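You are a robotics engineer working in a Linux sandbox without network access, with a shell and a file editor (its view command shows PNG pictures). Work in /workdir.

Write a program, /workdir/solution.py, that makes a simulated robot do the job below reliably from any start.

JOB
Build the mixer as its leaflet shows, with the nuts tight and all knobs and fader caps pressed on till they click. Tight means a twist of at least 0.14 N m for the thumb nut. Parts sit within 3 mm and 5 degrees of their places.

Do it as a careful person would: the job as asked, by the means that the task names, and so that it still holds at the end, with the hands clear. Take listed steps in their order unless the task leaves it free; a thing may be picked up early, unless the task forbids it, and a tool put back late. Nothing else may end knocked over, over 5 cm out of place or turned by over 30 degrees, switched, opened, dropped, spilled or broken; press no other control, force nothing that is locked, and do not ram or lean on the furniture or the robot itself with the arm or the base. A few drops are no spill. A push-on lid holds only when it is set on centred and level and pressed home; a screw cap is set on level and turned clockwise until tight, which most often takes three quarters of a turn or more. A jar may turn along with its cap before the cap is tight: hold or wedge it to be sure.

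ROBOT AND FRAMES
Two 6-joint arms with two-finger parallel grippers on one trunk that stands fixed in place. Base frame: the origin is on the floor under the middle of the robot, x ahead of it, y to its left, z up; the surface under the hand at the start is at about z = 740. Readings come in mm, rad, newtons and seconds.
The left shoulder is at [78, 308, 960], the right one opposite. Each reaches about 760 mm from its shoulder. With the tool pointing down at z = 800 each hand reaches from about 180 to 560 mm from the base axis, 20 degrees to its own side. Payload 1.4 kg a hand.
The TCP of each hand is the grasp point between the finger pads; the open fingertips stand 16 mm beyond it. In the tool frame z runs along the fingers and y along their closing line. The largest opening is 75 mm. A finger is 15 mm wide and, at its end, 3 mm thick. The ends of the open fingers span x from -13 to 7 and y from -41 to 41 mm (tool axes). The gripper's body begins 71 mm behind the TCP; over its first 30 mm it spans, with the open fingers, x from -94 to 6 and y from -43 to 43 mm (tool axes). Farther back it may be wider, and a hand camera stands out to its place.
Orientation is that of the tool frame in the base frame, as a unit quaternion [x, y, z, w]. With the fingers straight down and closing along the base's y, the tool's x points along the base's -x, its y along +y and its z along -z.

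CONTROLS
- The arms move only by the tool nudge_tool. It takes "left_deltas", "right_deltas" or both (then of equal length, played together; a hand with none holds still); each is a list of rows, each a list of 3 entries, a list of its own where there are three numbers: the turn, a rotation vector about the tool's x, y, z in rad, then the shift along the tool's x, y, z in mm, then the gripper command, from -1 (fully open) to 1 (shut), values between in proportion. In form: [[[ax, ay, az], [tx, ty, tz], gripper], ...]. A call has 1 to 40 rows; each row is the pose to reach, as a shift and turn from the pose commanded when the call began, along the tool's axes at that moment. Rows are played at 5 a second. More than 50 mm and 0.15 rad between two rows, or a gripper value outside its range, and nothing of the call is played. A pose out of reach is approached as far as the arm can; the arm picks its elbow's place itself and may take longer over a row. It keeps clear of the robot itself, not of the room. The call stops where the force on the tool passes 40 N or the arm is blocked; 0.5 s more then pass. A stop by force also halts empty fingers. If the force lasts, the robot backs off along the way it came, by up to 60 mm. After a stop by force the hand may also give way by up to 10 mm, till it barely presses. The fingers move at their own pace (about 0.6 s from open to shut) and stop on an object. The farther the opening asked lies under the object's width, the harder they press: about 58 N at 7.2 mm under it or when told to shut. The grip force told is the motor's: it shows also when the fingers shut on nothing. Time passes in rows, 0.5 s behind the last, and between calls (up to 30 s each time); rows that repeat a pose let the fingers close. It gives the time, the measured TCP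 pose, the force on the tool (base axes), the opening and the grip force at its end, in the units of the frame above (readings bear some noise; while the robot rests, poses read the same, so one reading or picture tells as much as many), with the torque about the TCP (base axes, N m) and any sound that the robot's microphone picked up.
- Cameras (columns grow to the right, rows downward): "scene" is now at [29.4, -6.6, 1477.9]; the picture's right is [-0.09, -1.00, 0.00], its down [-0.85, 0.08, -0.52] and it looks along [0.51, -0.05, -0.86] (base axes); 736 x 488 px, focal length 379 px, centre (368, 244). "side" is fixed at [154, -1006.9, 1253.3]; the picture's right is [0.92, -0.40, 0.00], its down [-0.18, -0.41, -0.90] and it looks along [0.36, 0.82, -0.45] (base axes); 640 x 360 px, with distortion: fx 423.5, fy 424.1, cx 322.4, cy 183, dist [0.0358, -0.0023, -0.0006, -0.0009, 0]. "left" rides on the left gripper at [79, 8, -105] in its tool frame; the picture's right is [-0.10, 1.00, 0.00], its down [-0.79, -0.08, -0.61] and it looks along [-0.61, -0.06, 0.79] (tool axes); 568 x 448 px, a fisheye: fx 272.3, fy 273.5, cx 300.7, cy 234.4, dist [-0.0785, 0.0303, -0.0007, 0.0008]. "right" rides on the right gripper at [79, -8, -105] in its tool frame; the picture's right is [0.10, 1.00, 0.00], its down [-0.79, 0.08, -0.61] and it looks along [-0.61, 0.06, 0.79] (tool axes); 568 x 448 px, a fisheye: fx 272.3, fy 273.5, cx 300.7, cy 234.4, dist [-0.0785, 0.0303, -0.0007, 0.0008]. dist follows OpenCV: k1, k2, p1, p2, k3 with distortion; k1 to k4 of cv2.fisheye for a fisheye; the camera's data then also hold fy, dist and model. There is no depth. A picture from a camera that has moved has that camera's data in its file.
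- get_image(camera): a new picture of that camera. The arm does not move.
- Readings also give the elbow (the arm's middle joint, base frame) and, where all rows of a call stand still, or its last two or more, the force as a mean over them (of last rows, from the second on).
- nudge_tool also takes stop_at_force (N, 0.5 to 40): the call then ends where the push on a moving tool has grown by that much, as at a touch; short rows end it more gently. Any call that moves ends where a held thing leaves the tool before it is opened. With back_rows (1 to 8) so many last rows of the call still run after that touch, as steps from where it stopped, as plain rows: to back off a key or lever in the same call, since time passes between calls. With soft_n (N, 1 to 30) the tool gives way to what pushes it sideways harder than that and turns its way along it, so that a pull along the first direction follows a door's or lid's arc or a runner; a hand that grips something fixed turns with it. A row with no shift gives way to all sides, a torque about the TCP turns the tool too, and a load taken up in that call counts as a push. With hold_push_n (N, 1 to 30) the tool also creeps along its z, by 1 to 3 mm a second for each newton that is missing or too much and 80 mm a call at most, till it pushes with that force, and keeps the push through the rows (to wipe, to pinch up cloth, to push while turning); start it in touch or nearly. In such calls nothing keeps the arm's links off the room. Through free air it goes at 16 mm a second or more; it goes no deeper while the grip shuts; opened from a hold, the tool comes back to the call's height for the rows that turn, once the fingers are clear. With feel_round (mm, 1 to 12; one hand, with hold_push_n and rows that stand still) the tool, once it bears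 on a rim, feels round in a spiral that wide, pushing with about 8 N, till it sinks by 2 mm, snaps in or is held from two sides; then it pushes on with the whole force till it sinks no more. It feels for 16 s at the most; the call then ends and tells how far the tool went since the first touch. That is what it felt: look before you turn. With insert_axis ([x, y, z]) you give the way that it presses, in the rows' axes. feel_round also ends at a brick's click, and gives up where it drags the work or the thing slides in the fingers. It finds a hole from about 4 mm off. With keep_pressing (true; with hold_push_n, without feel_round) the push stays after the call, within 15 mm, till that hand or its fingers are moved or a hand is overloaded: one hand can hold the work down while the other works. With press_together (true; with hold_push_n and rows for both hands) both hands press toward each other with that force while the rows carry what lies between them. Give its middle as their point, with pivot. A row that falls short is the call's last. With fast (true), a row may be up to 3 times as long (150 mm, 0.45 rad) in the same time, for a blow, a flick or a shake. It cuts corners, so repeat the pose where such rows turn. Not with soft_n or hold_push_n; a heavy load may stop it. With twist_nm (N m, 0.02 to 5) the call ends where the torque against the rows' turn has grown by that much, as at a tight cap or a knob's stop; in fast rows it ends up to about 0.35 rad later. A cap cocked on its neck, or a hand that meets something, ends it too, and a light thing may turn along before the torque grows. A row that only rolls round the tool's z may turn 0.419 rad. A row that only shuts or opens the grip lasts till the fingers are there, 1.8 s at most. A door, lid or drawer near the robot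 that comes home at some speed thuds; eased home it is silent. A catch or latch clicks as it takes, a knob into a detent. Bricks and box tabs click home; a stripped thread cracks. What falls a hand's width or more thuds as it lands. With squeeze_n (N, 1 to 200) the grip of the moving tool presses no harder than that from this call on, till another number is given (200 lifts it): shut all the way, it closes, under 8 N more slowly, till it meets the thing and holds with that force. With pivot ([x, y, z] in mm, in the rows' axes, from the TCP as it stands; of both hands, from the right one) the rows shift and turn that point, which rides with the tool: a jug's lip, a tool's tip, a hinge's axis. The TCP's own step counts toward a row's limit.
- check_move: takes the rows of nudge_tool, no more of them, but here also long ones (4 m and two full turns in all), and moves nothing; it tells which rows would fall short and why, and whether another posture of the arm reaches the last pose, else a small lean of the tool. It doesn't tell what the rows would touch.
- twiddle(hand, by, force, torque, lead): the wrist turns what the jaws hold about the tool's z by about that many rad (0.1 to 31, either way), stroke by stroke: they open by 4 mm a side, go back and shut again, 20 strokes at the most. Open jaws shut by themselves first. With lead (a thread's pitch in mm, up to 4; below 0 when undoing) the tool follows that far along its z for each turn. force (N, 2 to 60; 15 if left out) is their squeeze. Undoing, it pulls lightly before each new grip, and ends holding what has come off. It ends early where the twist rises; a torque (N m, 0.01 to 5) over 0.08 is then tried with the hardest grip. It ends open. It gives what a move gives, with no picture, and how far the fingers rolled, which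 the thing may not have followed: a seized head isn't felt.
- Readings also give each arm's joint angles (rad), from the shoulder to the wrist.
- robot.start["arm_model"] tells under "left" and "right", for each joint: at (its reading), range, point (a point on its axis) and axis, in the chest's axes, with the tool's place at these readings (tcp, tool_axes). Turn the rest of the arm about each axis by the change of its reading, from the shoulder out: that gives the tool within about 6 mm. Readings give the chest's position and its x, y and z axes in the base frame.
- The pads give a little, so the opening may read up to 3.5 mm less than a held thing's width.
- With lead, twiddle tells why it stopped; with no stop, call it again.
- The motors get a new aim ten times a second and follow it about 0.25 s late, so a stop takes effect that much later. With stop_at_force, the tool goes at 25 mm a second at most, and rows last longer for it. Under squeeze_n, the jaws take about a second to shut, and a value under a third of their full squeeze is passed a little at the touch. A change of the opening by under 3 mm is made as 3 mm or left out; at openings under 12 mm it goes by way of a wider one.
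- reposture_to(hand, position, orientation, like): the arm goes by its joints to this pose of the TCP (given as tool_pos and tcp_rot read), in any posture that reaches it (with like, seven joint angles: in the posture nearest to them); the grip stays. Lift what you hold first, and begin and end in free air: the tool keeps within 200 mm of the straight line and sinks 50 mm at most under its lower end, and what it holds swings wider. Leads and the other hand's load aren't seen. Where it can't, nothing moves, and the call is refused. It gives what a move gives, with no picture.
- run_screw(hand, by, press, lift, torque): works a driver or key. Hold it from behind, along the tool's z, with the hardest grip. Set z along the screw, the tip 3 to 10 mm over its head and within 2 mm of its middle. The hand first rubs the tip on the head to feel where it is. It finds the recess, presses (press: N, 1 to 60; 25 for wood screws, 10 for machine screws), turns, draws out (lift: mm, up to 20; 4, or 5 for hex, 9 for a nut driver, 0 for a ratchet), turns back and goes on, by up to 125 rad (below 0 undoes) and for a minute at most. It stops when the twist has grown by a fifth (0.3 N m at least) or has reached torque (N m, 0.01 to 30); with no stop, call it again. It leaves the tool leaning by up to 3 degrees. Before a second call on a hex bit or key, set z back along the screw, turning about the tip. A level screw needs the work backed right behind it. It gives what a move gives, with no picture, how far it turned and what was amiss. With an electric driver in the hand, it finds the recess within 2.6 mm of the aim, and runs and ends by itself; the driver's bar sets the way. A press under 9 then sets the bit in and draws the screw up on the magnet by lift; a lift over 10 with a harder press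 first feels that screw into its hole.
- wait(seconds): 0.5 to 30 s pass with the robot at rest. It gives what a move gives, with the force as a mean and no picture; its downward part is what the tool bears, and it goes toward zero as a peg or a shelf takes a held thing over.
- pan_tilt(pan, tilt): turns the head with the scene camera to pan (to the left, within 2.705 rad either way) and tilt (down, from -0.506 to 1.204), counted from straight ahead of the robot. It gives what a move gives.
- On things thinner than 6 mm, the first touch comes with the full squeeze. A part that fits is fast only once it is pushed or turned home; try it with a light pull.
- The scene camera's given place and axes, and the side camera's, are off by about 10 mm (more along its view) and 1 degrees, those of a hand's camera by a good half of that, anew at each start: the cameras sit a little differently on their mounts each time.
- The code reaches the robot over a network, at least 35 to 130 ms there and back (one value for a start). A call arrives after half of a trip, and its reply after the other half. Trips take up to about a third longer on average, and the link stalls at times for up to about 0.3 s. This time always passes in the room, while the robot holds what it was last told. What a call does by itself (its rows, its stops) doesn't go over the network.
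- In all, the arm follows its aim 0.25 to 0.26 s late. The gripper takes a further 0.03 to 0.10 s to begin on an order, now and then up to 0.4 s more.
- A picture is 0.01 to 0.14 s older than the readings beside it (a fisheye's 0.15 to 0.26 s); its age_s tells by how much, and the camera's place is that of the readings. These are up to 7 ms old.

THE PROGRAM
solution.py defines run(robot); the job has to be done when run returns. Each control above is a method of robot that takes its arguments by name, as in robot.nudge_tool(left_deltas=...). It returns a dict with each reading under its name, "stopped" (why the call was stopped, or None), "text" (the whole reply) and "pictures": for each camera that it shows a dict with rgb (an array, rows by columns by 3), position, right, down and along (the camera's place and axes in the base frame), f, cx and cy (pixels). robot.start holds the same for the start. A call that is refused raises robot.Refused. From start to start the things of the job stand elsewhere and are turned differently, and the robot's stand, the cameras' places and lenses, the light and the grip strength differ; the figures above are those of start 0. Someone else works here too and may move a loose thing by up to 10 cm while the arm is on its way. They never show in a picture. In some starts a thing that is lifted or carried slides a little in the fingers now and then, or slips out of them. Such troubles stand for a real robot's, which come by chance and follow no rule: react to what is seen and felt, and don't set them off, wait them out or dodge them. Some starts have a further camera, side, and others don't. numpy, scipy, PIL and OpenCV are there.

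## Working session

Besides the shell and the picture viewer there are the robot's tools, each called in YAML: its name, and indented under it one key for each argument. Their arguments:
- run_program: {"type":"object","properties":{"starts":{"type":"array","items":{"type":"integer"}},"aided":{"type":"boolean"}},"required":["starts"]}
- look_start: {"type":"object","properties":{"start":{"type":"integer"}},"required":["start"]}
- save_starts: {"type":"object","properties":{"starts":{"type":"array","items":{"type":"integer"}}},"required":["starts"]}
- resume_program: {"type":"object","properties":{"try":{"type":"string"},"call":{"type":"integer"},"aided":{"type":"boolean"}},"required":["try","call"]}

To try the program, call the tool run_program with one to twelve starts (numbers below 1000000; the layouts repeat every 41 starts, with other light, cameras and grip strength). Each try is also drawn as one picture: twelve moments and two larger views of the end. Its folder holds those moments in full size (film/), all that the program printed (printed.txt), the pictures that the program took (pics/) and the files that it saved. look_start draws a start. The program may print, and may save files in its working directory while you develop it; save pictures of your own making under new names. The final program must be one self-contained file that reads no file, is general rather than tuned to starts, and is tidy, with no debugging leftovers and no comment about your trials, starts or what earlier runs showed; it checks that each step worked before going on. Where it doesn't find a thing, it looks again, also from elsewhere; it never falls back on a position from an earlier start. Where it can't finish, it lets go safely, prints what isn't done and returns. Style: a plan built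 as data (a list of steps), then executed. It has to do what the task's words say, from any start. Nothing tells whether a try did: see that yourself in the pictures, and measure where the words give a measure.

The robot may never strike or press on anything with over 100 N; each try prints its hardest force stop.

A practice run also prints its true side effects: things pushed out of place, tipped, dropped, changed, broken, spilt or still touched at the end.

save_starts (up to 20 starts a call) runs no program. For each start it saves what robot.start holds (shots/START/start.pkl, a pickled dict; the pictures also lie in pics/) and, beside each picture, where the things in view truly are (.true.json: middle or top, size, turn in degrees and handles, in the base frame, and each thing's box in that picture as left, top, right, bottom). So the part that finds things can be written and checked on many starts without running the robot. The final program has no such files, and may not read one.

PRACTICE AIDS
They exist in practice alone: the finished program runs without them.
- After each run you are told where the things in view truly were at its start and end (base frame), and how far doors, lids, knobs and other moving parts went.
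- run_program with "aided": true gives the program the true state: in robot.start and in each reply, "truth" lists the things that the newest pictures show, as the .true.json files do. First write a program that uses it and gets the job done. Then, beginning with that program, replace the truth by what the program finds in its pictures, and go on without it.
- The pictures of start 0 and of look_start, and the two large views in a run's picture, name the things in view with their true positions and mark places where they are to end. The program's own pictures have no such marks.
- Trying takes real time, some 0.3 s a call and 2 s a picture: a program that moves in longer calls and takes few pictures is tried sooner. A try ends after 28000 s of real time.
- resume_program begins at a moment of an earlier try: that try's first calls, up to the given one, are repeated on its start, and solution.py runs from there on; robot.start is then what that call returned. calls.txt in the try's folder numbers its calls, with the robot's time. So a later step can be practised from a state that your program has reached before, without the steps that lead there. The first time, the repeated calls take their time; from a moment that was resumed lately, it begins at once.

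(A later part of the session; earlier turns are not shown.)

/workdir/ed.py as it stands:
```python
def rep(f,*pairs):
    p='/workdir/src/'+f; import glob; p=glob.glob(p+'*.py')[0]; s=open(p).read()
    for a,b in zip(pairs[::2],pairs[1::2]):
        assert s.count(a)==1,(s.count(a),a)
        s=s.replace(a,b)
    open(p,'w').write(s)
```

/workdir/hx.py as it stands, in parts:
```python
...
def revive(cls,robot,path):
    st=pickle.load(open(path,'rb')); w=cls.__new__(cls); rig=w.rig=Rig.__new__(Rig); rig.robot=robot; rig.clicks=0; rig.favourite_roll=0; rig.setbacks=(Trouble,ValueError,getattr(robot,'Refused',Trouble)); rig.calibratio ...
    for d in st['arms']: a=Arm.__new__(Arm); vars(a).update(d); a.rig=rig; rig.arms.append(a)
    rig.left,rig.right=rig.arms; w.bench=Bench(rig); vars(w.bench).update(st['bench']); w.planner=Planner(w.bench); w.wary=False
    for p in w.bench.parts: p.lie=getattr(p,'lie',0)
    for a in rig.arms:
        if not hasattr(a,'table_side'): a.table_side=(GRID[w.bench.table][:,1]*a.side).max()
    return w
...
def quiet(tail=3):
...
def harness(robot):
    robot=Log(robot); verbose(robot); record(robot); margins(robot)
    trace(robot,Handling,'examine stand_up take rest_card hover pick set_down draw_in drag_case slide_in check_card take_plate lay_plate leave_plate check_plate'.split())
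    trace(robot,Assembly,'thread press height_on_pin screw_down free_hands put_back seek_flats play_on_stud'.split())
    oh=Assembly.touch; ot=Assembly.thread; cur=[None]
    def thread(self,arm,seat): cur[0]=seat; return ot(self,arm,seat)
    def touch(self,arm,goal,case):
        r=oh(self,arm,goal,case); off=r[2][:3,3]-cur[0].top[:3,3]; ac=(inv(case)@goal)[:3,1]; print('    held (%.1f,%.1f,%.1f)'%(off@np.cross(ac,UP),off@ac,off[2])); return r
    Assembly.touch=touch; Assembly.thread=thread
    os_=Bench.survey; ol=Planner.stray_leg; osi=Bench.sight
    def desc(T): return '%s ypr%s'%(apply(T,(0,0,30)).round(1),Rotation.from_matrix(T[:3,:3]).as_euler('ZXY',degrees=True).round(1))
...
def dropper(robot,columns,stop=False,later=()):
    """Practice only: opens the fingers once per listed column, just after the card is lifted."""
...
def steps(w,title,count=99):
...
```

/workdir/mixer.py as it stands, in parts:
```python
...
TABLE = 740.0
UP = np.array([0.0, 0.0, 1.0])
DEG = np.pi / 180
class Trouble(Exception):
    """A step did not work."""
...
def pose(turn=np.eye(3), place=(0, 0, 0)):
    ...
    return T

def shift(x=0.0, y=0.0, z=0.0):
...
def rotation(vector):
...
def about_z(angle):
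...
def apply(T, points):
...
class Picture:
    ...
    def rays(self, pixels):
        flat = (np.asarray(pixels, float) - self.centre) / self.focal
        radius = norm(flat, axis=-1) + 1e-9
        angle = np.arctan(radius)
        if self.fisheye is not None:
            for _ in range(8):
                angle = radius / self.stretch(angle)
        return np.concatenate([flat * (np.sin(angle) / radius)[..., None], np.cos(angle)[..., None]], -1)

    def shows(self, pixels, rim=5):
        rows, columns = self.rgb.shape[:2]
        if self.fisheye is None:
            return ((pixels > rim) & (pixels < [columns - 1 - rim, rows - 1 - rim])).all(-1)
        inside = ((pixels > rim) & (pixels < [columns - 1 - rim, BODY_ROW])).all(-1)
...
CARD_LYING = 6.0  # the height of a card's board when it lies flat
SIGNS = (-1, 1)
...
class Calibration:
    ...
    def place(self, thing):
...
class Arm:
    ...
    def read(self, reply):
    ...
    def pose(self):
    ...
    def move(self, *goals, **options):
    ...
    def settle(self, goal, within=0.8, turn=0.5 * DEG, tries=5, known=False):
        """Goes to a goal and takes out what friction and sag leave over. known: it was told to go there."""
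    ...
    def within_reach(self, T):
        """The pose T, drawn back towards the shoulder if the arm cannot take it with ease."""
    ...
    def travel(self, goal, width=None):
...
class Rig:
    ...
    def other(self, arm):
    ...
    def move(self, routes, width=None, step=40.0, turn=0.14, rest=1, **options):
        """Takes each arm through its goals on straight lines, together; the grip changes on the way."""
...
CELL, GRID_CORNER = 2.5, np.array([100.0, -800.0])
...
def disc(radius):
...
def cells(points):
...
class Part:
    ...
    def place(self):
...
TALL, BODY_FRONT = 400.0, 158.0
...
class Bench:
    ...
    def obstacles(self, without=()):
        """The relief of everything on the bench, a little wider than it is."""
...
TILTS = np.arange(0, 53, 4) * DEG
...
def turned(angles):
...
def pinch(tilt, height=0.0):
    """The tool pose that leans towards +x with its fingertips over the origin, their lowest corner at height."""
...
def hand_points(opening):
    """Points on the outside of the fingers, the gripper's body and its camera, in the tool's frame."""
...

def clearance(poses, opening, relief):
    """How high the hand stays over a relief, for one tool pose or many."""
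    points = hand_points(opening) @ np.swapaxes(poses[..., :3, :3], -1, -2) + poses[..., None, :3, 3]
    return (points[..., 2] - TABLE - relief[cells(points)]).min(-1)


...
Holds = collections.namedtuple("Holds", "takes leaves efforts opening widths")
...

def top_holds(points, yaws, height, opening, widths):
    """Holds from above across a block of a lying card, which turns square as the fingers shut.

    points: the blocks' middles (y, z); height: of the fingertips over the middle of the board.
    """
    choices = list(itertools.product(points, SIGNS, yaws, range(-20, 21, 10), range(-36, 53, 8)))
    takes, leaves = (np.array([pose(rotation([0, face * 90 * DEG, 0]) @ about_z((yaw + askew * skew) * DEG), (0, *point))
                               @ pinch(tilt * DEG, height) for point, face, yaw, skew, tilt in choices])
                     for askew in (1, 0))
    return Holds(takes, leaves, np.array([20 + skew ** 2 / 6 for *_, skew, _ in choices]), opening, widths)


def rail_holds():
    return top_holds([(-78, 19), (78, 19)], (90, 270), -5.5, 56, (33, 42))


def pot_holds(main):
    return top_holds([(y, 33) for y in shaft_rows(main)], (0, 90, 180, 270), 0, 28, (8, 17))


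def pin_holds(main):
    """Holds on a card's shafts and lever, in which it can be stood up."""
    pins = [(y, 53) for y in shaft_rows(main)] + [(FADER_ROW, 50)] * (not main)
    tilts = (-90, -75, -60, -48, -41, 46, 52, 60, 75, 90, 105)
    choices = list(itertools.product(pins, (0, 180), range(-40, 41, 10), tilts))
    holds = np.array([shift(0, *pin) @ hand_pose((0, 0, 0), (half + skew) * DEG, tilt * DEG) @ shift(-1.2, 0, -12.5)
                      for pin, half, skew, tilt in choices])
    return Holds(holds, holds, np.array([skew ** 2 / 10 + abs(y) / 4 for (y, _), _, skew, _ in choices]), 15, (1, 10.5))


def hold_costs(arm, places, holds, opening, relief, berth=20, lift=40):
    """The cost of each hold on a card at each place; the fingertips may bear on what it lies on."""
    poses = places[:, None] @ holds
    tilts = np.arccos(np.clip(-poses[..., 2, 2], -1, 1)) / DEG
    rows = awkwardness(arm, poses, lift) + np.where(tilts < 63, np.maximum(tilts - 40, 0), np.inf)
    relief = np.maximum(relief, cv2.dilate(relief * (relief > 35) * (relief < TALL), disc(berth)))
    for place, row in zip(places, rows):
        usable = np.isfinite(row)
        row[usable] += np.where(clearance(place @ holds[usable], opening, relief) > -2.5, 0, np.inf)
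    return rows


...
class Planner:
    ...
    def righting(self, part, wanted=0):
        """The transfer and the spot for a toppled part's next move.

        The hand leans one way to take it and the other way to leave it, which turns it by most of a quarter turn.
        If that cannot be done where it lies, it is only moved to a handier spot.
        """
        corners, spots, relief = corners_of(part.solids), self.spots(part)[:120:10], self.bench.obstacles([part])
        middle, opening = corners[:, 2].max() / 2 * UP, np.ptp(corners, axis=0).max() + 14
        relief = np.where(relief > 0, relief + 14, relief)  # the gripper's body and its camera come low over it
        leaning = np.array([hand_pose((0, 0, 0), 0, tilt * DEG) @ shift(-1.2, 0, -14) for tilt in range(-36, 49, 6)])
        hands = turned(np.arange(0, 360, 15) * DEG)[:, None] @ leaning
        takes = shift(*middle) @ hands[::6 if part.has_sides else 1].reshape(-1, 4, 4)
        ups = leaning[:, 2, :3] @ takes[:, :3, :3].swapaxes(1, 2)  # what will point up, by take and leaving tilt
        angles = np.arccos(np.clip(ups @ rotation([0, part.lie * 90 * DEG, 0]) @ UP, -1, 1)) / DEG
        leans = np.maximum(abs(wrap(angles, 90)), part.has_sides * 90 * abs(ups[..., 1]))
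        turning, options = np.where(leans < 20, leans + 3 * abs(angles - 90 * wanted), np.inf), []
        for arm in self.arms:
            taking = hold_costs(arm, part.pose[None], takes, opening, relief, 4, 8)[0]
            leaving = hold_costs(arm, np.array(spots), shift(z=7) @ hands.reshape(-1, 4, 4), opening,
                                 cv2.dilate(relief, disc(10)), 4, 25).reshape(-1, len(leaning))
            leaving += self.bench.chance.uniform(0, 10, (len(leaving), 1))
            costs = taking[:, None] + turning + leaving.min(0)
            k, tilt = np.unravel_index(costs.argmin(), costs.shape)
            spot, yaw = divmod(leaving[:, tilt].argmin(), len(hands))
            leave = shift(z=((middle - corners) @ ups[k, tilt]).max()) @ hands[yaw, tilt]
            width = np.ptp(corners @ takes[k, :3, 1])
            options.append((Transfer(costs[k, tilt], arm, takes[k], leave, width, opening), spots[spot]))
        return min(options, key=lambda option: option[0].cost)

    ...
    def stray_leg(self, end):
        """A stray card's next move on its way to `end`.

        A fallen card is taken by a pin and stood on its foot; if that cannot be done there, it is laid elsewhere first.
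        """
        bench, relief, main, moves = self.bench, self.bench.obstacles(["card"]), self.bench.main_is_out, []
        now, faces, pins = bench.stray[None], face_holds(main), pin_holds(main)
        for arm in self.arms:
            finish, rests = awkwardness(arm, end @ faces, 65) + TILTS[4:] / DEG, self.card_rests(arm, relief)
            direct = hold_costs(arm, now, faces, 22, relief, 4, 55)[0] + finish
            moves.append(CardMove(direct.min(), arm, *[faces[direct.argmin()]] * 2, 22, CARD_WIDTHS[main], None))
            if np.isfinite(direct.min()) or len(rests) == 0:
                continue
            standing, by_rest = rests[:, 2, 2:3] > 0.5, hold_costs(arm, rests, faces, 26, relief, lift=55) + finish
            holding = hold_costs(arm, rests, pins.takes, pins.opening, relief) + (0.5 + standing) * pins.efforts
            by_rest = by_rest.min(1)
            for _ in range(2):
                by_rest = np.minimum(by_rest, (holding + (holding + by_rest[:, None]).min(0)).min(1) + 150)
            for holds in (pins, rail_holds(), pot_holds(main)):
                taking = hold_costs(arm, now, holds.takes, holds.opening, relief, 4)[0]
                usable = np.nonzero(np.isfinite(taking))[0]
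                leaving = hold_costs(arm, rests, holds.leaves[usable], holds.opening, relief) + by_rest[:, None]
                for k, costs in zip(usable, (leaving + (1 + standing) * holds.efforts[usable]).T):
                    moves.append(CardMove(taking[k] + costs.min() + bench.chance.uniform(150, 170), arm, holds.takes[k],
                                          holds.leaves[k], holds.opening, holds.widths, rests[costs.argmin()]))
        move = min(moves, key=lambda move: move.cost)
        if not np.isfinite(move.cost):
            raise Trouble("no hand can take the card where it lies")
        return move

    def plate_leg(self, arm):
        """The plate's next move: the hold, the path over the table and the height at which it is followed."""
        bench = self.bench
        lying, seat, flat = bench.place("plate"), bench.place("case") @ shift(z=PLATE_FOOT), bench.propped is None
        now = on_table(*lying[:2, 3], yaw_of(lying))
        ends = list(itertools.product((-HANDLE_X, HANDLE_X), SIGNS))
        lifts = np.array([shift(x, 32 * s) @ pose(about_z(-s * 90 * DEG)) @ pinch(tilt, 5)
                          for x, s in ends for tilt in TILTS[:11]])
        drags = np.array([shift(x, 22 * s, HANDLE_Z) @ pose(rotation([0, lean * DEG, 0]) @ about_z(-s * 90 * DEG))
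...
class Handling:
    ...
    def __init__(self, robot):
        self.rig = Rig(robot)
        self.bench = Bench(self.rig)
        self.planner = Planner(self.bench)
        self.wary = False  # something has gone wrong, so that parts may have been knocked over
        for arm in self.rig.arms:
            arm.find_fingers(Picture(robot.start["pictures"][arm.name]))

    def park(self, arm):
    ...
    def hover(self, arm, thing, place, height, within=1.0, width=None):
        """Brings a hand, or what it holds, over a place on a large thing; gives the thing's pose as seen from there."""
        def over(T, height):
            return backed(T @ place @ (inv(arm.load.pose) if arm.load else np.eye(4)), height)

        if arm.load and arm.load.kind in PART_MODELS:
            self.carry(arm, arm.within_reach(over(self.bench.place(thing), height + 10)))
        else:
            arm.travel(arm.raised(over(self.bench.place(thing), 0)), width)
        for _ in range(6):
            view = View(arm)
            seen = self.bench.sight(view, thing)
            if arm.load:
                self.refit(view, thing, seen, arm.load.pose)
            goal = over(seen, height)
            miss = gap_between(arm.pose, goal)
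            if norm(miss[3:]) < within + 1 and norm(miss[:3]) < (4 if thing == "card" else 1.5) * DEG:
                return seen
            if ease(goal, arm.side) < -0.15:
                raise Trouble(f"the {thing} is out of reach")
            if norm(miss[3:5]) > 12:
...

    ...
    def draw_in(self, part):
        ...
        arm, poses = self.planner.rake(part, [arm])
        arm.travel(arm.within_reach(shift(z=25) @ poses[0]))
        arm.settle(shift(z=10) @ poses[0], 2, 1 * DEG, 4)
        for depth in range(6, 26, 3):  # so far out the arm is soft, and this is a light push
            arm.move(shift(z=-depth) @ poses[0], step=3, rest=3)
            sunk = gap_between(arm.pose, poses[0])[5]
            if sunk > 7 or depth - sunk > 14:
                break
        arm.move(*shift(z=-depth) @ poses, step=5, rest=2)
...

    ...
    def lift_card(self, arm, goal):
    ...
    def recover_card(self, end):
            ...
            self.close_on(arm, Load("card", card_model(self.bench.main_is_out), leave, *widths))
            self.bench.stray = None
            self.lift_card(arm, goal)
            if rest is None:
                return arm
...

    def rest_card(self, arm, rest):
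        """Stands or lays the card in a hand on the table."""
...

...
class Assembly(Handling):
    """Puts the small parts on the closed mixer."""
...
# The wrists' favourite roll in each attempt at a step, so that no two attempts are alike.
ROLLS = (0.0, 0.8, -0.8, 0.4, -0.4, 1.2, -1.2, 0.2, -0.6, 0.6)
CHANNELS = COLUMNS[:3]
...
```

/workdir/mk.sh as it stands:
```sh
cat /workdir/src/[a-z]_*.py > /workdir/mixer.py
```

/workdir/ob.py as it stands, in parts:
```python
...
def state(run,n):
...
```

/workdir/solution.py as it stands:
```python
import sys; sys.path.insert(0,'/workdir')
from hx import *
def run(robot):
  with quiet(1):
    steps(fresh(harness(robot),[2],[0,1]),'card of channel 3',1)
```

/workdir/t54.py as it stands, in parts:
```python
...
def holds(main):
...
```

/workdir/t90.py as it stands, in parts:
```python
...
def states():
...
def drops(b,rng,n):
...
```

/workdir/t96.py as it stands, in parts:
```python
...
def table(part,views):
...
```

View /workdir/v/a.png

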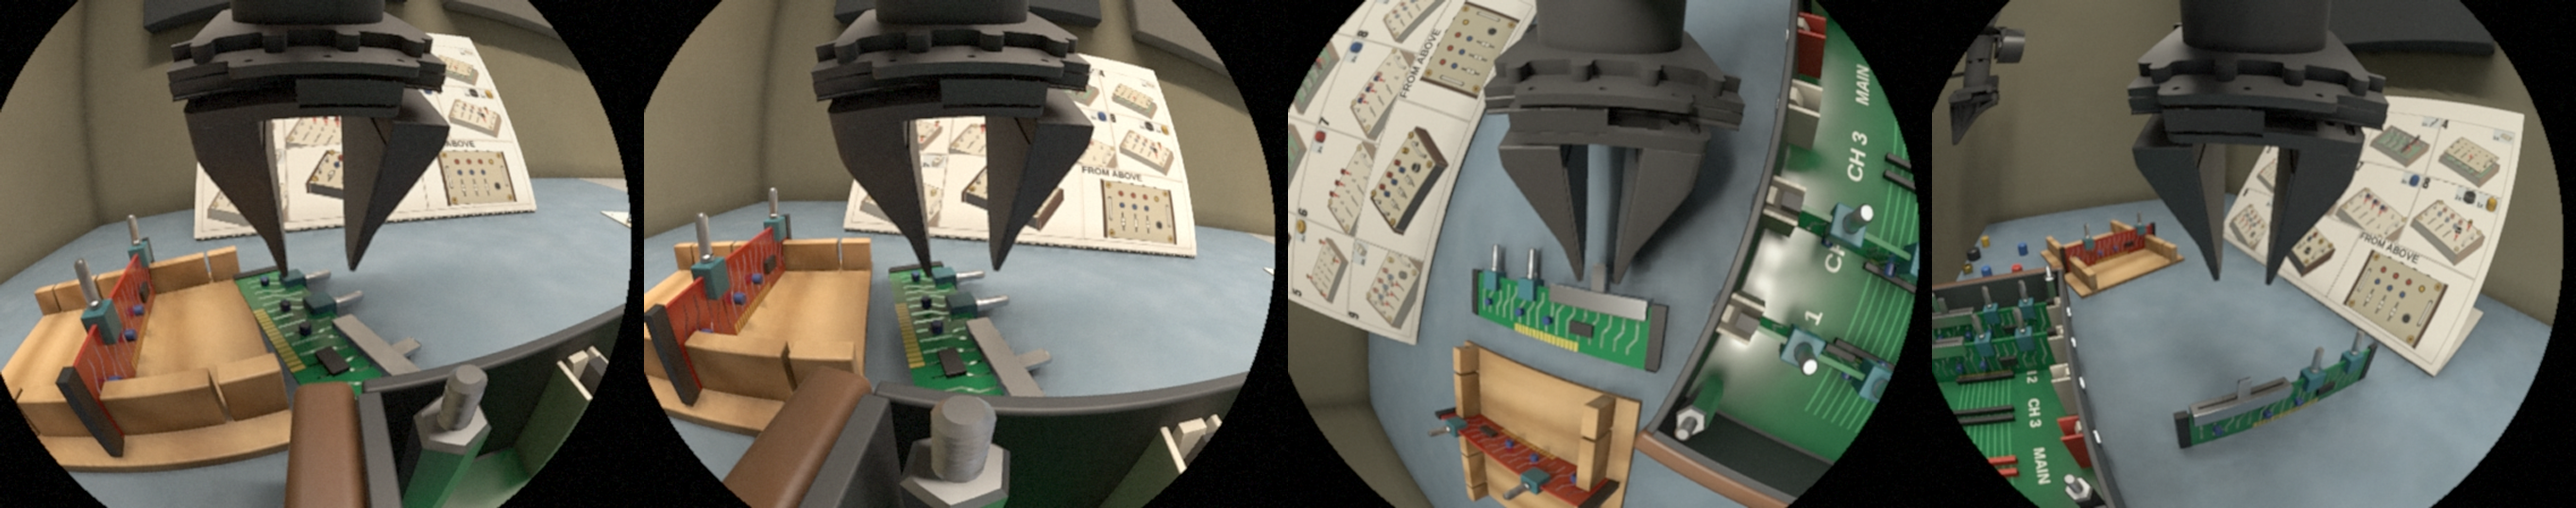

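```bash
cd /workdir && cat > e1.py <<'EOF'
from ed import rep
s=open('src/g_planning.py').read(); a=s.index('def top_holds'); b=s.index('def pin_holds')
s=s[:a]+'''def rail_holds():
    """Holds across the rail at either end of a lying card, which turns square as the fingers shut."""
    choices = list(itertools.product((-78, 78), SIGNS, (90, 270), range(-20, 21, 10), range(-36, 53, 8)))
    takes, leaves = (np.array([pose(rotation([0, face * 90 * DEG, 0]), (0, y, 19)) @ shift(z=-CARD_LYING)
                               @ pose(about_z((yaw + askew * skew) * DEG)) @ pinch(tilt * DEG, 0.5)
                               for y, face, yaw, skew, tilt in choices]) for askew in (1, 0))
    return Holds(takes, leaves, np.array([20 + skew ** 2 / 6 for *_, skew, _ in choices]), 56, (33, 42))


'''+s[b:]
s=s.replace('(pins, rail_holds(), pot_holds(main))','(pins, rail_holds())')
open('src/g_planning.py','w').write(s)
rep('g','range(-40, 41, 10), tilts))','range(-30, 31, 10), tilts))',
'''def clearance(poses, opening, relief):
    """How high the hand stays over a relief, for one tool pose or many."""
    points = hand_points(opening) @ np.swapaxes(poses[..., :3, :3], -1, -2) + poses[..., None, :3, 3]
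    return (points[..., 2] - TABLE - relief[cells(points)]).min(-1)
''','''def clearance(poses, opening, relief, play=0.0):
    """How high the hand stays over a relief, for one tool pose or many. play: how far (rad) it may lean off them."""
    local = hand_points(opening)
    points = local @ np.swapaxes(poses[..., :3, :3], -1, -2) + poses[..., None, :3, 3]
    return (points[..., 2] - TABLE - relief[cells(points)] - play * (16 - local[:, 2])).min(-1)
''',
'''"""The cost of each hold on a card at each place; the fingertips may bear on what it lies on."""''','''"""The cost of each hold on a fallen thing at each place; the fingertips may bear on what it lies on."""''',
'opening, relief) > -2.5, 0, np.inf)','opening, relief, 7 * DEG) > -2.5, 0, np.inf)',
'''        relief = np.where(relief > 0, relief + 14, relief)  # the gripper's body and its camera come low over it
''','',
'''        move = min(moves, key=lambda move: move.cost)
        if not np.isfinite(move.cost):
            raise Trouble("no hand can take the card where it lies")
        return move
''','''        return min(moves, key=lambda move: move.cost)

    def card_slide(self):
        """The arm, its pose on a stray card and the shifts by which shut fingers slide that card to a handier place."""
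        bench, card, relief = self.bench, self.bench.stray, self.bench.obstacles(["card"])
        points = apply(card, [(0, y, z) for y in range(-80, 81, 8) for z in (0, 19, 38, 55)])
        headings = turned(np.arange(0, 360, 15) * DEG)
        ways = np.array([[shift(*T[:3, 0] * part * length) for part in np.linspace(0, 1, 9)]
                         for T in headings for length in (40, 70, 100)])
        swept = cells(points + ways[..., None, :3, 3])
        met = relief[swept] > np.maximum(cv2.dilate(relief, disc(CELL))[cells(points)], points[:, 2] - TABLE - 4)
        ways = ways[(met.sum((1, 2)) < 6) & bench.table[swept][:, -1].all(1)]
        taking = np.min([(hold_costs(arm, ways[:, -1] @ card, holds.takes, holds.opening, relief) + holds.efforts).min(1)
                         for arm in self.arms for holds in (pin_holds(bench.main_is_out), rail_holds())], 0)
        leaning = np.array([pinch(tilt) for tilt in TILTS])
        hands = (shift(*apply(card, (0, 0, 20)) + 2 * UP) @ headings[:, None] @ leaning).reshape(-1, 4, 4)
        for way in ways[np.argsort(np.minimum(taking, 150) + bench.chance.uniform(0, 20, len(ways)))]:
            costs = np.array([hold_costs(arm, way[::4], hands, 0, relief, 4, 25).max(0) for arm in self.arms])
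            if np.isfinite(costs).any():
                arm, hand = np.unravel_index((costs - 40 * hands[:, 2, 2] * -1).argmin(), costs.shape)
                return self.arms[arm], inv(card) @ hands[hand], way
        raise Trouble("no hand can get at the card where it lies")
''')
rep('g','(costs - 40 * hands[:, 2, 2] * -1)','(costs + 40 * hands[:, 2, 2])')
rep('h','''        arm.travel(arm.within_reach(shift(z=25) @ poses[0]))
        arm.settle(shift(z=10) @ poses[0], 2, 1 * DEG, 4)
''','''        arm.travel(arm.within_reach(shift(z=25) @ poses[0]))
        self.slide(arm, poses)

    def slide(self, arm, poses):
        """Bears on a thing with shut fingers, draws it along and looks where it has got to."""
        arm.settle(shift(z=10) @ poses[0], 2, 1 * DEG, 4)
''',
'''        for _ in range(6):
            _, arm, take, leave, opening, widths, rest = self.planner.stray_leg(end)
            self.park(self.rig.other(arm))
''','''        for _ in range(8):
            cost, arm, take, leave, opening, widths, rest = self.planner.stray_leg(end)
            if self.fumbles > 1 or not np.isfinite(cost):
                self.slide_card()
                continue
            self.fumbles += 1
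            self.park(self.rig.other(arm))
''','''            self.bench.stray = None
            self.lift_card(arm, goal)
''','''            self.bench.stray, self.fumbles = None, 0
            self.lift_card(arm, goal)
''','''    def rest_card(self''','''    def slide_card(self):
        self.fumbles = 0
        arm, hold, way = self.planner.card_slide()
        self.park(self.rig.other(arm))
        self.slide(arm, way @ self.hover(arm, "card", hold, 25, 2.0, 0) @ hold)

    def rest_card(self''',
'''        self.wary = False  # something has gone wrong, so that parts may have been knocked over
''','''        self.wary = False  # something has gone wrong, so that parts may have been knocked over
        self.fumbles = 0  # vain tries to take a stray card where it now lies
''')
rep('j','0.2, -0.6, 0.6)','0.2, -0.6, 0.6, -0.2, 1.0)')
s=open('hx.py').read()
s=s.replace("'examine stand_up take","'slide_card examine stand_up take").replace("w.wary=False","w.wary=False; w.fumbles=0")
open('hx.py','w').write(s)
EOF
python e1.py && sh mk.sh && awk 'length>120' mixer.py; cat > t105.py <<'EOF'
from t90 import *
rng=np.random.default_rng(0); tot=[]; HS=pin_holds(False),rail_holds()
for name,w in states():
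    for p in w.bench.parts: p.lie=0
    b=w.bench; b.racked-={1}; rel=b.obstacles(['card'])
    for T in drops(b,rng,20):
        r=[any(np.isfinite(hold_costs(a,T[None],H.takes,H.opening,rel,4)).any() for a in w.rig.arms) for H in HS]
        tot.append(r+[any(r)])
        if not any(r):
            b.stray=T; t=time.time()
            try: a,h,way=w.planner.card_slide(); print(name,a.name,way[-1,:2,3],'%.1f'%(time.time()-t))
            except (Trouble,ValueError) as e: print(name,e)
print(np.mean(tot,0))
w=state('071_start30','s25'); m=w.planner.stray_leg(w.bench.place('case')@shift(23,0,8)); print(m.arm.name,m.cost,m.opening); a,h,way=w.planner.card_slide(); print(a.name,way[-1,:2,3])
EOF
OMP_NUM_THREADS=1 python t105.py
```

```text
        taking = np.min([(hold_costs(arm, ways[:, -1] @ card, holds.takes, holds.opening, relief) + holds.efforts).min(1)
059_start86 left [  -0. -100.] 0.2
059_start87 no hand can get at the card where it lies
059_start87 no hand can get at the card where it lies
059_start92 left [-25.88 -96.59] 0.2
063_start101 no hand can get at the card where it lies
063_start102 left [  -0. -100.] 0.2
063_start95 left [-25.88  96.59] 0.2
063_start96 left [ 18.12 -67.61] 0.2
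063_start96 left [  -0. -100.] 0.2
065_start30 no hand can get at the card where it lies
[0.85 0.94 0.97]
left inf 22
left [ 20.   -34.64]
```

```bash
cd /workdir && cat > e1.py <<'EOF'
s=open('src/g_planning.py').read(); a=s.index('    def card_slide'); b=s.index('    def plate_leg')
s=s[:a]+'''    def card_slide(self):
        """The arm, its pose on a stray card and the shifts by which shut fingers slide that card to a handier place."""
        bench, card, relief = self.bench, self.bench.stray, self.bench.obstacles(["card"])
        points = apply(card, [(0, y, z) for y in range(-80, 81, 8) for z in (0, 19, 38, 55)])
        headings = turned(np.arange(0, 360, 15) * DEG)
        ways = np.array([[shift(*T[:3, 0] * part * length) for part in np.linspace(0, 1, 9)]
                         for T in headings for length in (40, 70, 100)])
        swept = cells(points + ways[..., None, :3, 3])
        met = relief[swept] > np.maximum(cv2.dilate(relief, disc(CELL))[cells(points)], points[:, 2] - TABLE - 4)
        taking = [(hold_costs(arm, ways[:, -1] @ card, holds.takes, holds.opening, relief) + holds.efforts).min(1)
                  for arm in self.arms for holds in (pin_holds(bench.main_is_out), rail_holds())]
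        costs = np.minimum(np.min(taking, 0), 150) + 10 * met.sum((1, 2)) + bench.chance.uniform(0, 20, len(ways))
        costs[(relief[swept] == TALL).any((1, 2)) | ~bench.table[swept].all((1, 2))] = np.inf
        leaning = (headings[:, None] @ np.array([pinch(tilt, 2) for tilt in TILTS])).reshape(-1, 4, 4)
        hands = np.vstack([shift(*apply(card, (0, y, 20))) @ leaning for y in (0, -55, 55)])
        efforts = 40 * hands[:, 2, 2] + np.repeat((0, 40, 40), len(leaning))
        for way in ways[np.argsort(costs)[:(costs < 600).sum()]]:
            sliding = np.array([hold_costs(arm, way[::4], hands, 0, relief, 4, 25).max(0) for arm in self.arms])
            if np.isfinite(sliding).any():
                arm, hand = np.unravel_index((sliding + efforts).argmin(), sliding.shape)
                return self.arms[arm], inv(card) @ hands[hand], way
        raise Trouble("no hand can get at the card where it lies")

'''+s[b:]
open('src/g_planning.py','w').write(s)
EOF
python e1.py && sh mk.sh && awk 'length>120' mixer.py; OMP_NUM_THREADS=1 python t105.py
```

```text
059_start86 left [ 35.   -60.62] 0.4
059_start87 left [  0. 100.] 0.5
059_start87 left [-25.88 -96.59] 0.4
059_start92 left [-25.88 -96.59] 0.4
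063_start101 left [-50.  -86.6] 0.4
063_start102 no hand can get at the card where it lies
063_start95 left [-25.88  96.59] 0.4
063_start96 left [ 18.12 -67.61] 0.4
063_start96 left [ -0. -70.] 0.4
065_start30 left [ 25.88 -96.59] 0.4
[0.85 0.94 0.97]
left inf 22
left [ 34.64 -20.  ]
```

resume_program:
  try: "068_start30"
  call: 578

```text
start 30: the program ran to its end; ended at 1384 s after 245 calls; force stops 0; side effects: none; picture: runs/074_start30/film.png
truly, at the start (base frame, mm): mixer case middle [617.0, -65.0, 770.0], turned -91.0 degrees; channel card middle [586.0, 271.0, 776.0], turned -74.0 degrees; channel card middle [623.0, 144.0, 776.0], turned -74.0 degrees; channel card middle [598.0, 229.0, 776.0], turned -74.0 degrees; main card middle [611.0, 186.0, 776.0], turned -74.0 degrees; faceplate middle [618.0, -414.0, 758.0], turned 71.0 degrees; thumb nut middle [473.0, 35.0, 746.0], turned -149.0 degrees; thumb nut middle [422.0, 116.0, 746.0], turned 153.0 degrees; thumb nut middle [461.0, -102.0, 746.0], turned -161.0 degrees; thumb nut middle [441.0, -205.0, 746.0], turned -138.0 degrees; red knob middle [475.0, 118.0, 749.0], turned 2.0 degrees; red knob middle [463.0, 197.0, 749.0], turned 94.0 degrees; red knob middle [518.0, -235.0, 749.0], turned 61.0 degrees; blue knob middle [409.0, 214.0, 749.0], turned 121.0 degrees; blue knob middle [446.0, -357.0, 749.0], turned 126.0 degrees; blue knob middle [467.0, 290.0, 749.0], turned 141.0 degrees
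truly, at the end (base frame, mm): mixer case middle [435.0, -33.0, 770.0], turned -93.0 degrees; channel card middle [439.0, 35.0, 778.0], turned -93.0 degrees; channel card middle [434.0, -57.0, 778.0], turned -93.0 degrees; channel card middle [437.0, -10.0, 778.0], turned -93.0 degrees; main card middle [622.0, 184.0, 776.0], turned -69.0 degrees; faceplate middle [618.0, -414.0, 758.0], turned 71.0 degrees; thumb nut middle [425.0, 162.0, 746.0], turned -59.0 degrees; thumb nut middle [364.0, 251.0, 746.0], turned 169.0 degrees; thumb nut middle [360.0, -464.0, 746.0], turned 138.0 degrees; thumb nut middle [463.0, -256.0, 746.0], turned -156.0 degrees; red knob middle [366.0, 162.0, 749.0], turned 2.0 degrees; red knob middle [463.0, 197.0, 749.0], turned 94.0 degrees; red knob middle [518.0, -235.0, 749.0], turned 61.0 degrees; blue knob middle [409.0, 214.0, 749.0], turned 121.0 degrees; blue knob middle [446.0, -357.0, 749.0], turned 126.0 degrees; blue knob middle [467.0, 290.0, 749.0], turned 141.0 degrees
built
```

```bash
cd /workdir && cat > cl.sh <<'EOF'
for d in runs/$1_*; do echo == $d; grep -v '  see \|hover\|SURVEY\|free_hands\|check_card\|held (' $d/out.txt | cut -c1-${2:-170}; done
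EOF
sh cl.sh 074
```

```text
== runs/074_start30
STEP card of channel 3 #3 t950
LEG #25 [618.1  84.9 747.8] ypr[-67.2   1.   93. ] left costinf op22 y-18 dir [ 0.    0.28 -0.96] tilt93 -> False
[25-64] slide_card -> 
LEG #64 [650.9  67.1 746.9] ypr[-51.7   0.1  91.9] left costinf op22 y-18 dir [ 0.    0.28 -0.96] tilt92 -> False
[64-102] slide_card -> 
LEG #102 [644.3  39.2 745.9] ypr[-48.2   0.4  88.7] left costinf op22 y-18 dir [ 0.    0.28 -0.96] tilt89 -> False
[102-145] slide_card -> 
LEG #145 [640.  -10.1 746.1] ypr[-29.4   0.4  84.3] left costinf op22 y-18 dir [ 0.    0.28 -0.96] tilt85 -> False
[145-182] slide_card -> 
LEG #182 [637.2 -56.6 745.8] ypr[-25.8   0.4  89.3] right cost409 op56 y-79 dir [ 0.88  0.47 -0.  ] tilt28 -> [ 420. -500.  746.] ypr[180.   0.  90.]
    grip #190 38.7
[191-204] rest_card R(op50.7) (450.0,-500.0,746.0;180.0) -> 
LEG #204 [ 420. -500.  746.] ypr[180.   0.  90.] right cost212 op15 y14 dir [ 0.74 -0.   -0.67] tilt42 -> [ 420. -580.  770.] ypr[-120.    0.    0.]
    grip #212 4.7
[213-225] rest_card R(op16.4) (420.0,-580.0,740.0;-120.0) -> 
LEG #225 [ 420. -580.  770.] ypr[-120.    0.    0.] right cost38 op22 y-17 dir [ 0.    0.59 -0.81] tilt36 -> False
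    grip #232 9.1
[233-244] slide_in R(op26.0) (23.0,0.0,8.0;0.0) -> 
built
```

```bash
cd /workdir && cat > e1.py <<'EOF'
from ed import rep
rep('g','''        costs = np.minimum(np.min(taking, 0), 150) + 10 * met.sum((1, 2)) + bench.chance.uniform(0, 20, len(ways))
''','''        costs = np.minimum(np.min(taking, 0), 150) + 10 * met.sum((1, 2)) - 0.4 * norm(ways[:, -1, :3, 3], axis=1)
        costs += bench.chance.uniform(0, 20, len(ways))
''')
EOF
python e1.py && sh mk.sh && cat > drop1.py <<'EOF'
import sys; sys.path.insert(0,'/workdir')
from hx import *
def run(robot):
  with quiet(1):
    robot=harness(robot); dropper(robot,[0,1,2,3],later=(1,2)); steps(Assembly(robot),'case in front of the robot',5)
EOF
cp drop1.py solution.py
```

```text
(no output)
```

run_program:
  starts: [83,84,85,86,87,88]
  aided: true

```text
start 83: the program ran to its end; ended at 825 s after 491 calls; force stops 0; side effects: none; picture: runs/075_start83/film.png
truly, at the start (base frame, mm): mixer case middle [572.0, 108.0, 770.0], turned -79.0 degrees; channel card middle [529.0, 442.0, 776.0], turned -90.0 degrees; channel card middle [528.0, 310.0, 776.0], turned -90.0 degrees; channel card middle [528.0, 398.0, 776.0], turned -90.0 degrees; main card middle [528.0, 354.0, 776.0], turned -90.0 degrees; faceplate middle [541.0, -284.0, 758.0], turned -98.0 degrees; thumb nut middle [703.0, 504.0, 746.0], turned -38.0 degrees; thumb nut middle [343.0, 424.0, 746.0], turned 132.0 degrees; thumb nut middle [374.0, 194.0, 746.0], turned -152.0 degrees; thumb nut middle [337.0, -208.0, 746.0], turned -106.0 degrees; red knob middle [327.0, 269.0, 749.0], turned 23.0 degrees; red knob middle [419.0, 278.0, 749.0], turned -171.0 degrees; red knob middle [378.0, -21.0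, 749.0], turned 4.0 degrees; blue knob middle [557.0, 506.0, 749.0], turned -95.0 degrees; blue knob middle [590.0, -108.0, 749.0], turned -139.0 degrees; blue knob middle [388.0, 361.0, 749.0], turned 122.0 degrees
truly, at the end (base frame, mm): mixer case middle [408.0, 19.0, 770.0], turned -87.0 degrees; channel card middle [405.0, 88.0, 778.0], turned -87.0 degrees; channel card middle [452.0, 60.0, 797.0], turned -65.0 degrees; channel card middle [407.0, 41.0, 778.0], turned -87.0 degrees; main card middle [528.0, 353.0, 776.0], turned -90.0 degrees; faceplate middle [541.0, -284.0, 758.0], turned -98.0 degrees; thumb nut middle [703.0, 504.0, 746.0], turned -38.0 degrees; thumb nut middle [343.0, 424.0, 746.0], turned 132.0 degrees; thumb nut middle [367.0, 297.0, 746.0], turned -136.0 degrees; thumb nut middle [337.0, -208.0, 746.0], turned -106.0 degrees; red knob middle [327.0, 269.0, 749.0], turned 23.0 degrees; red knob middle [419.0, 278.0, 749.0], turned -171.0 degrees; red knob middle [323.0, -321.0, 749.0], turned -41.0 degrees; blue knob middle [557.0, 506.0, 749.0], turned -95.0 degrees; blue knob middle [381.0, -262.0, 749.0], turned -153.0 degrees; blue knob middle [388.0, 361.0, 749.0], turned 122.0 degrees
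[491-491] free_hands ->

start 84: the program ran to its end; ended at 1112 s after 665 calls; force stops 0; side effects: none; picture: runs/075_start84/film.png
truly, at the start (base frame, mm): mixer case middle [616.0, 30.0, 770.0], turned -90.0 degrees; channel card middle [590.0, 401.0, 776.0], turned -85.0 degrees; channel card middle [602.0, 269.0, 776.0], turned -85.0 degrees; channel card middle [594.0, 357.0, 776.0], turned -85.0 degrees; main card middle [598.0, 313.0, 776.0], turned -85.0 degrees; faceplate middle [634.0, -312.0, 758.0], turned -179.0 degrees; thumb nut middle [468.0, 405.0, 746.0], turned 22.0 degrees; thumb nut middle [656.0, 504.0, 746.0], turned 34.0 degrees; thumb nut middle [424.0, -67.0, 746.0], turned -30.0 degrees; thumb nut middle [439.0, 58.0, 746.0], turned 177.0 degrees; red knob middle [477.0, 143.0, 749.0], turned 27.0 degrees; red knob middle [416.0, 12.0, 749.0], turned 112.0 degrees; red knob middle [516.0, -194.0, 749.0], turned -85.0 degrees; blue knob middle [433.0, 236.0, 749.0], turned 107.0 degrees; blue knob middle [448.0, -121.0, 749.0], turned 39.0 degrees; blue knob middle [459.0, 329.0, 749.0], turned 70.0 degrees
truly, at the end (base frame, mm): mixer case middle [442.0, 14.0, 770.0], turned -86.0 degrees; channel card middle [438.0, 83.0, 778.0], turned -86.0 degrees; channel card middle [483.0, 52.0, 805.0], turned -85.0 degrees; channel card middle [441.0, 37.0, 778.0], turned -86.0 degrees; main card middle [598.0, 313.0, 776.0], turned -85.0 degrees; faceplate middle [634.0, -312.0, 758.0], turned -179.0 degrees; thumb nut middle [468.0, 405.0, 746.0], turned 21.0 degrees; thumb nut middle [656.0, 504.0, 746.0], turned 34.0 degrees; thumb nut middle [371.0, -238.0, 746.0], turned -50.0 degrees; thumb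 nut middle [369.0, 316.0, 746.0], turned -154.0 degrees; red knob middle [372.0, 198.0, 749.0], turned 87.0 degrees; red knob middle [371.0, -178.0, 749.0], turned 81.0 degrees; red knob middle [516.0, -194.0, 749.0], turned -85.0 degrees; blue knob middle [433.0, 236.0, 749.0], turned 107.0 degrees; blue knob middle [430.0, -176.0, 749.0], turned 25.0 degrees; blue knob middle [459.0, 329.0, 749.0], turned 70.0 degrees
[665-665] free_hands ->

start 85: the program ran to its end; ended at 1086 s after 608 calls; force stops 0; side effects: none; picture: runs/075_start85/film.png
truly, at the start (base frame, mm): mixer case middle [628.0, 120.0, 770.0], turned -96.0 degrees; channel card middle [619.0, 438.0, 776.0], turned -92.0 degrees; channel card middle [615.0, 306.0, 776.0], turned -92.0 degrees; channel card middle [618.0, 394.0, 776.0], turned -92.0 degrees; main card middle [617.0, 350.0, 776.0], turned -92.0 degrees; faceplate middle [628.0, -239.0, 758.0], turned 95.0 degrees; thumb nut middle [395.0, 446.0, 746.0], turned -150.0 degrees; thumb nut middle [394.0, 4.0, 746.0], turned 177.0 degrees; thumb nut middle [466.0, -3.0, 746.0], turned -85.0 degrees; thumb nut middle [493.0, -264.0, 746.0], turned -164.0 degrees; red knob middle [607.0, 521.0, 749.0], turned -87.0 degrees; red knob middle [495.0, 171.0, 749.0], turned -56.0 degrees; red knob middle [382.0, -64.0, 749.0], turned -127.0 degrees; blue knob middle [496.0, 367.0, 749.0], turned -11.0 degrees; blue knob middle [467.0, 75.0, 749.0], turned 119.0 degrees; blue knob middle [494.0, 295.0, 749.0], turned 159.0 degrees
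truly, at the end (base frame, mm): mixer case middle [436.0, 43.0, 770.0], turned -89.0 degrees; channel card middle [435.0, 112.0, 778.0], turned -89.0 degrees; channel card middle [615.0, 305.0, 776.0], turned -91.0 degrees; channel card middle [448.0, 81.0, 799.0], turned -90.0 degrees; main card middle [617.0, 349.0, 776.0], turned -91.0 degrees; faceplate middle [628.0, -239.0, 758.0], turned 95.0 degrees; thumb nut middle [395.0, 446.0, 746.0], turned -150.0 degrees; thumb nut middle [375.0, -277.0, 746.0], turned 131.0 degrees; thumb nut middle [417.0, -247.0, 746.0], turned -85.0 degrees; thumb nut middle [493.0, -264.0, 746.0], turned -164.0 degrees; red knob middle [607.0, 521.0, 749.0], turned -87.0 degrees; red knob middle [420.0, 278.0, 749.0], turned -26.0 degrees; red knob middle [374.0, -219.0, 749.0], turned -142.0 degrees; blue knob middle [496.0, 367.0, 749.0], turned -11.0 degrees; blue knob middle [363.0, 368.0, 749.0], turned 149.0 degrees; blue knob middle [494.0, 295.0, 749.0], turned 159.0 degrees
[607-608] free_hands ->

start 86: the program ran to its end; ended at 1455 s after 799 calls; force stops 1, the hardest at 43 N; side effects: none; picture: runs/075_start86/film.png
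truly, at the start (base frame, mm): mixer case middle [675.0, -14.0, 770.0], turned -95.0 degrees; channel card middle [650.0, 355.0, 776.0], turned -89.0 degrees; channel card middle [653.0, 223.0, 776.0], turned -89.0 degrees; channel card middle [651.0, 311.0, 776.0], turned -89.0 degrees; main card middle [652.0, 267.0, 776.0], turned -89.0 degrees; faceplate middle [760.0, -406.0, 758.0], turned 40.0 degrees; thumb nut middle [444.0, 172.0, 746.0], turned -15.0 degrees; thumb nut middle [479.0, 123.0, 746.0], turned 175.0 degrees; thumb nut middle [439.0, 23.0, 746.0], turned 36.0 degrees; thumb nut middle [451.0, -285.0, 746.0], turned 57.0 degrees; red knob middle [427.0, 128.0, 749.0], turned 143.0 degrees; red knob middle [532.0, 392.0, 749.0], turned 116.0 degrees; red knob middle [493.0, -247.0, 749.0], turned -136.0 degrees; blue knob middle [440.0, -162.0, 749.0], turned 127.0 degrees; blue knob middle [521.0, -59.0, 749.0], turned -40.0 degrees; blue knob middle [444.0, -49.0, 749.0], turned 83.0 degrees
truly, at the end (base frame, mm): mixer case middle [483.0, -1.0, 770.0], turned -90.0 degrees; channel card middle [484.0, 68.0, 778.0], turned -90.0 degrees; channel card middle [706.0, 99.0, 746.0], turned 47.0 degrees; channel card middle [483.0, 22.0, 778.0], turned -90.0 degrees; main card middle [652.0, 267.0, 776.0], turned -89.0 degrees; faceplate middle [760.0, -406.0, 758.0], turned 40.0 degrees; thumb nut middle [444.0, 172.0, 746.0], turned -15.0 degrees; thumb nut middle [487.0, 204.0, 746.0], turned -171.0 degrees; thumb nut middle [426.0, -215.0, 746.0], turned -68.0 degrees; thumb nut middle [451.0, -285.0, 746.0], turned 57.0 degrees; red knob middle [424.0, 309.0, 749.0], turned 172.0 degrees; red knob middle [532.0, 392.0, 749.0], turned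 116.0 degrees; red knob middle [493.0, -247.0, 749.0], turned -136.0 degrees; blue knob middle [470.0, -186.0, 749.0], turned 127.0 degrees; blue knob middle [423.0, -394.0, 749.0], turned 170.0 degrees; blue knob middle [424.0, -335.0, 749.0], turned 54.0 degrees
[795-799] free_hands ->

start 87: the program ran to its end; ended at 1033 s after 601 calls; force stops 0; side effects: none; picture: runs/075_start87/film.png
truly, at the start (base frame, mm): mixer case middle [626.0, 53.0, 770.0], turned -86.0 degrees; channel card middle [626.0, 402.0, 776.0], turned -85.0 degrees; channel card middle [638.0, 271.0, 776.0], turned -85.0 degrees; channel card middle [630.0, 358.0, 776.0], turned -85.0 degrees; main card middle [634.0, 314.0, 776.0], turned -85.0 degrees; faceplate middle [576.0, -275.0, 758.0], turned 89.0 degrees; thumb nut middle [457.0, 367.0, 746.0], turned 121.0 degrees; thumb nut middle [428.0, 69.0, 746.0], turned 86.0 degrees; thumb nut middle [368.0, -291.0, 746.0], turned 98.0 degrees; thumb nut middle [457.0, -428.0, 746.0], turned 6.0 degrees; red knob middle [494.0, 91.0, 749.0], turned -37.0 degrees; red knob middle [413.0, 399.0, 749.0], turned 107.0 degrees; red knob middle [408.0, -56.0, 749.0], turned 88.0 degrees; blue knob middle [575.0, 480.0, 749.0], turned -149.0 degrees; blue knob middle [585.0, -121.0, 749.0], turned -100.0 degrees; blue knob middle [514.0, 520.0, 749.0], turned -3.0 degrees
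truly, at the end (base frame, mm): mixer case middle [431.0, 10.0, 770.0], turned -90.0 degrees; channel card middle [431.0, 79.0, 778.0], turned -90.0 degrees; channel card middle [431.0, -13.0, 778.0], turned -90.0 degrees; channel card middle [431.0, 33.0, 778.0], turned -90.0 degrees; main card middle [430.0, -59.0, 778.0], turned -91.0 degrees; faceplate middle [576.0, -275.0, 758.0], turned 89.0 degrees; thumb nut middle [457.0, 367.0, 746.0], turned 121.0 degrees; thumb nut middle [369.0, 337.0, 746.0], turned 128.0 degrees; thumb nut middle [368.0, -291.0, 746.0], turned 98.0 degrees; thumb nut middle [457.0, -428.0, 746.0], turned 6.0 degrees; red knob middle [372.0, 280.0, 749.0], turned 37.0 degrees; red knob middle [413.0, 399.0, 749.0], turned 107.0 degrees; red knob middle [445.0, -185.0, 749.0], turned 73.0 degrees; blue knob middle [575.0, 480.0, 749.0], turned -149.0 degrees; blue knob middle [366.0, -352.0, 749.0], turned -86.0 degrees; blue knob middle [514.0, 520.0, 749.0], turned -3.0 degrees
built

start 88: the program ran to its end; ended at 718 s after 423 calls; force stops 0; side effects: none; picture: runs/075_start88/film.png
truly, at the start (base frame, mm): mixer case middle [561.0, 29.0, 770.0], turned -90.0 degrees; channel card middle [597.0, 356.0, 776.0], turned -92.0 degrees; channel card middle [594.0, 224.0, 776.0], turned -92.0 degrees; channel card middle [596.0, 312.0, 776.0], turned -92.0 degrees; main card middle [595.0, 268.0, 776.0], turned -92.0 degrees; faceplate middle [548.0, -319.0, 758.0], turned -11.0 degrees; thumb nut middle [466.0, 350.0, 746.0], turned -167.0 degrees; thumb nut middle [393.0, 371.0, 746.0], turned -32.0 degrees; thumb nut middle [439.0, -37.0, 746.0], turned -102.0 degrees; thumb nut middle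 [409.0, -160.0, 746.0], turned 125.0 degrees; red knob middle [411.0, 121.0, 749.0], turned 149.0 degrees; red knob middle [455.0, 257.0, 749.0], turned -24.0 degrees; red knob middle [404.0, -106.0, 749.0], turned 9.0 degrees; blue knob middle [422.0, 18.0, 749.0], turned -91.0 degrees; blue knob middle [571.0, -138.0, 749.0], turned 46.0 degrees; blue knob middle [363.0, -11.0, 749.0], turned -147.0 degrees
truly, at the end (base frame, mm): mixer case middle [418.0, -1.0, 770.0], turned -89.0 degrees; channel card middle [416.0, 68.0, 778.0], turned -89.0 degrees; channel card middle [418.0, -24.0, 778.0], turned -89.0 degrees; channel card middle [418.0, 22.0, 778.0], turned -89.0 degrees; main card middle [420.0, -70.0, 778.0], turned -89.0 degrees; faceplate middle [548.0, -319.0, 758.0], turned -11.0 degrees; thumb nut middle [466.0, 350.0, 746.0], turned -167.0 degrees; thumb nut middle [393.0, 371.0, 746.0], turned -32.0 degrees; thumb nut middle [372.0, -251.0, 746.0], turned 125.0 degrees; thumb nut middle [313.0, -249.0, 746.0], turned 111.0 degrees; red knob middle [309.0, 204.0, 749.0], turned 164.0 degrees; red knob middle [455.0, 257.0, 749.0], turned -24.0 degrees; red knob middle [313.0, -189.0, 749.0], turned 9.0 degrees; blue knob middle [306.0, 258.0, 749.0], turned -31.0 degrees; blue knob middle [321.0, -456.0, 749.0], turned -59.0 degrees; blue knob middle [324.0, -310.0, 749.0], turned 164.0 degrees
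built
```

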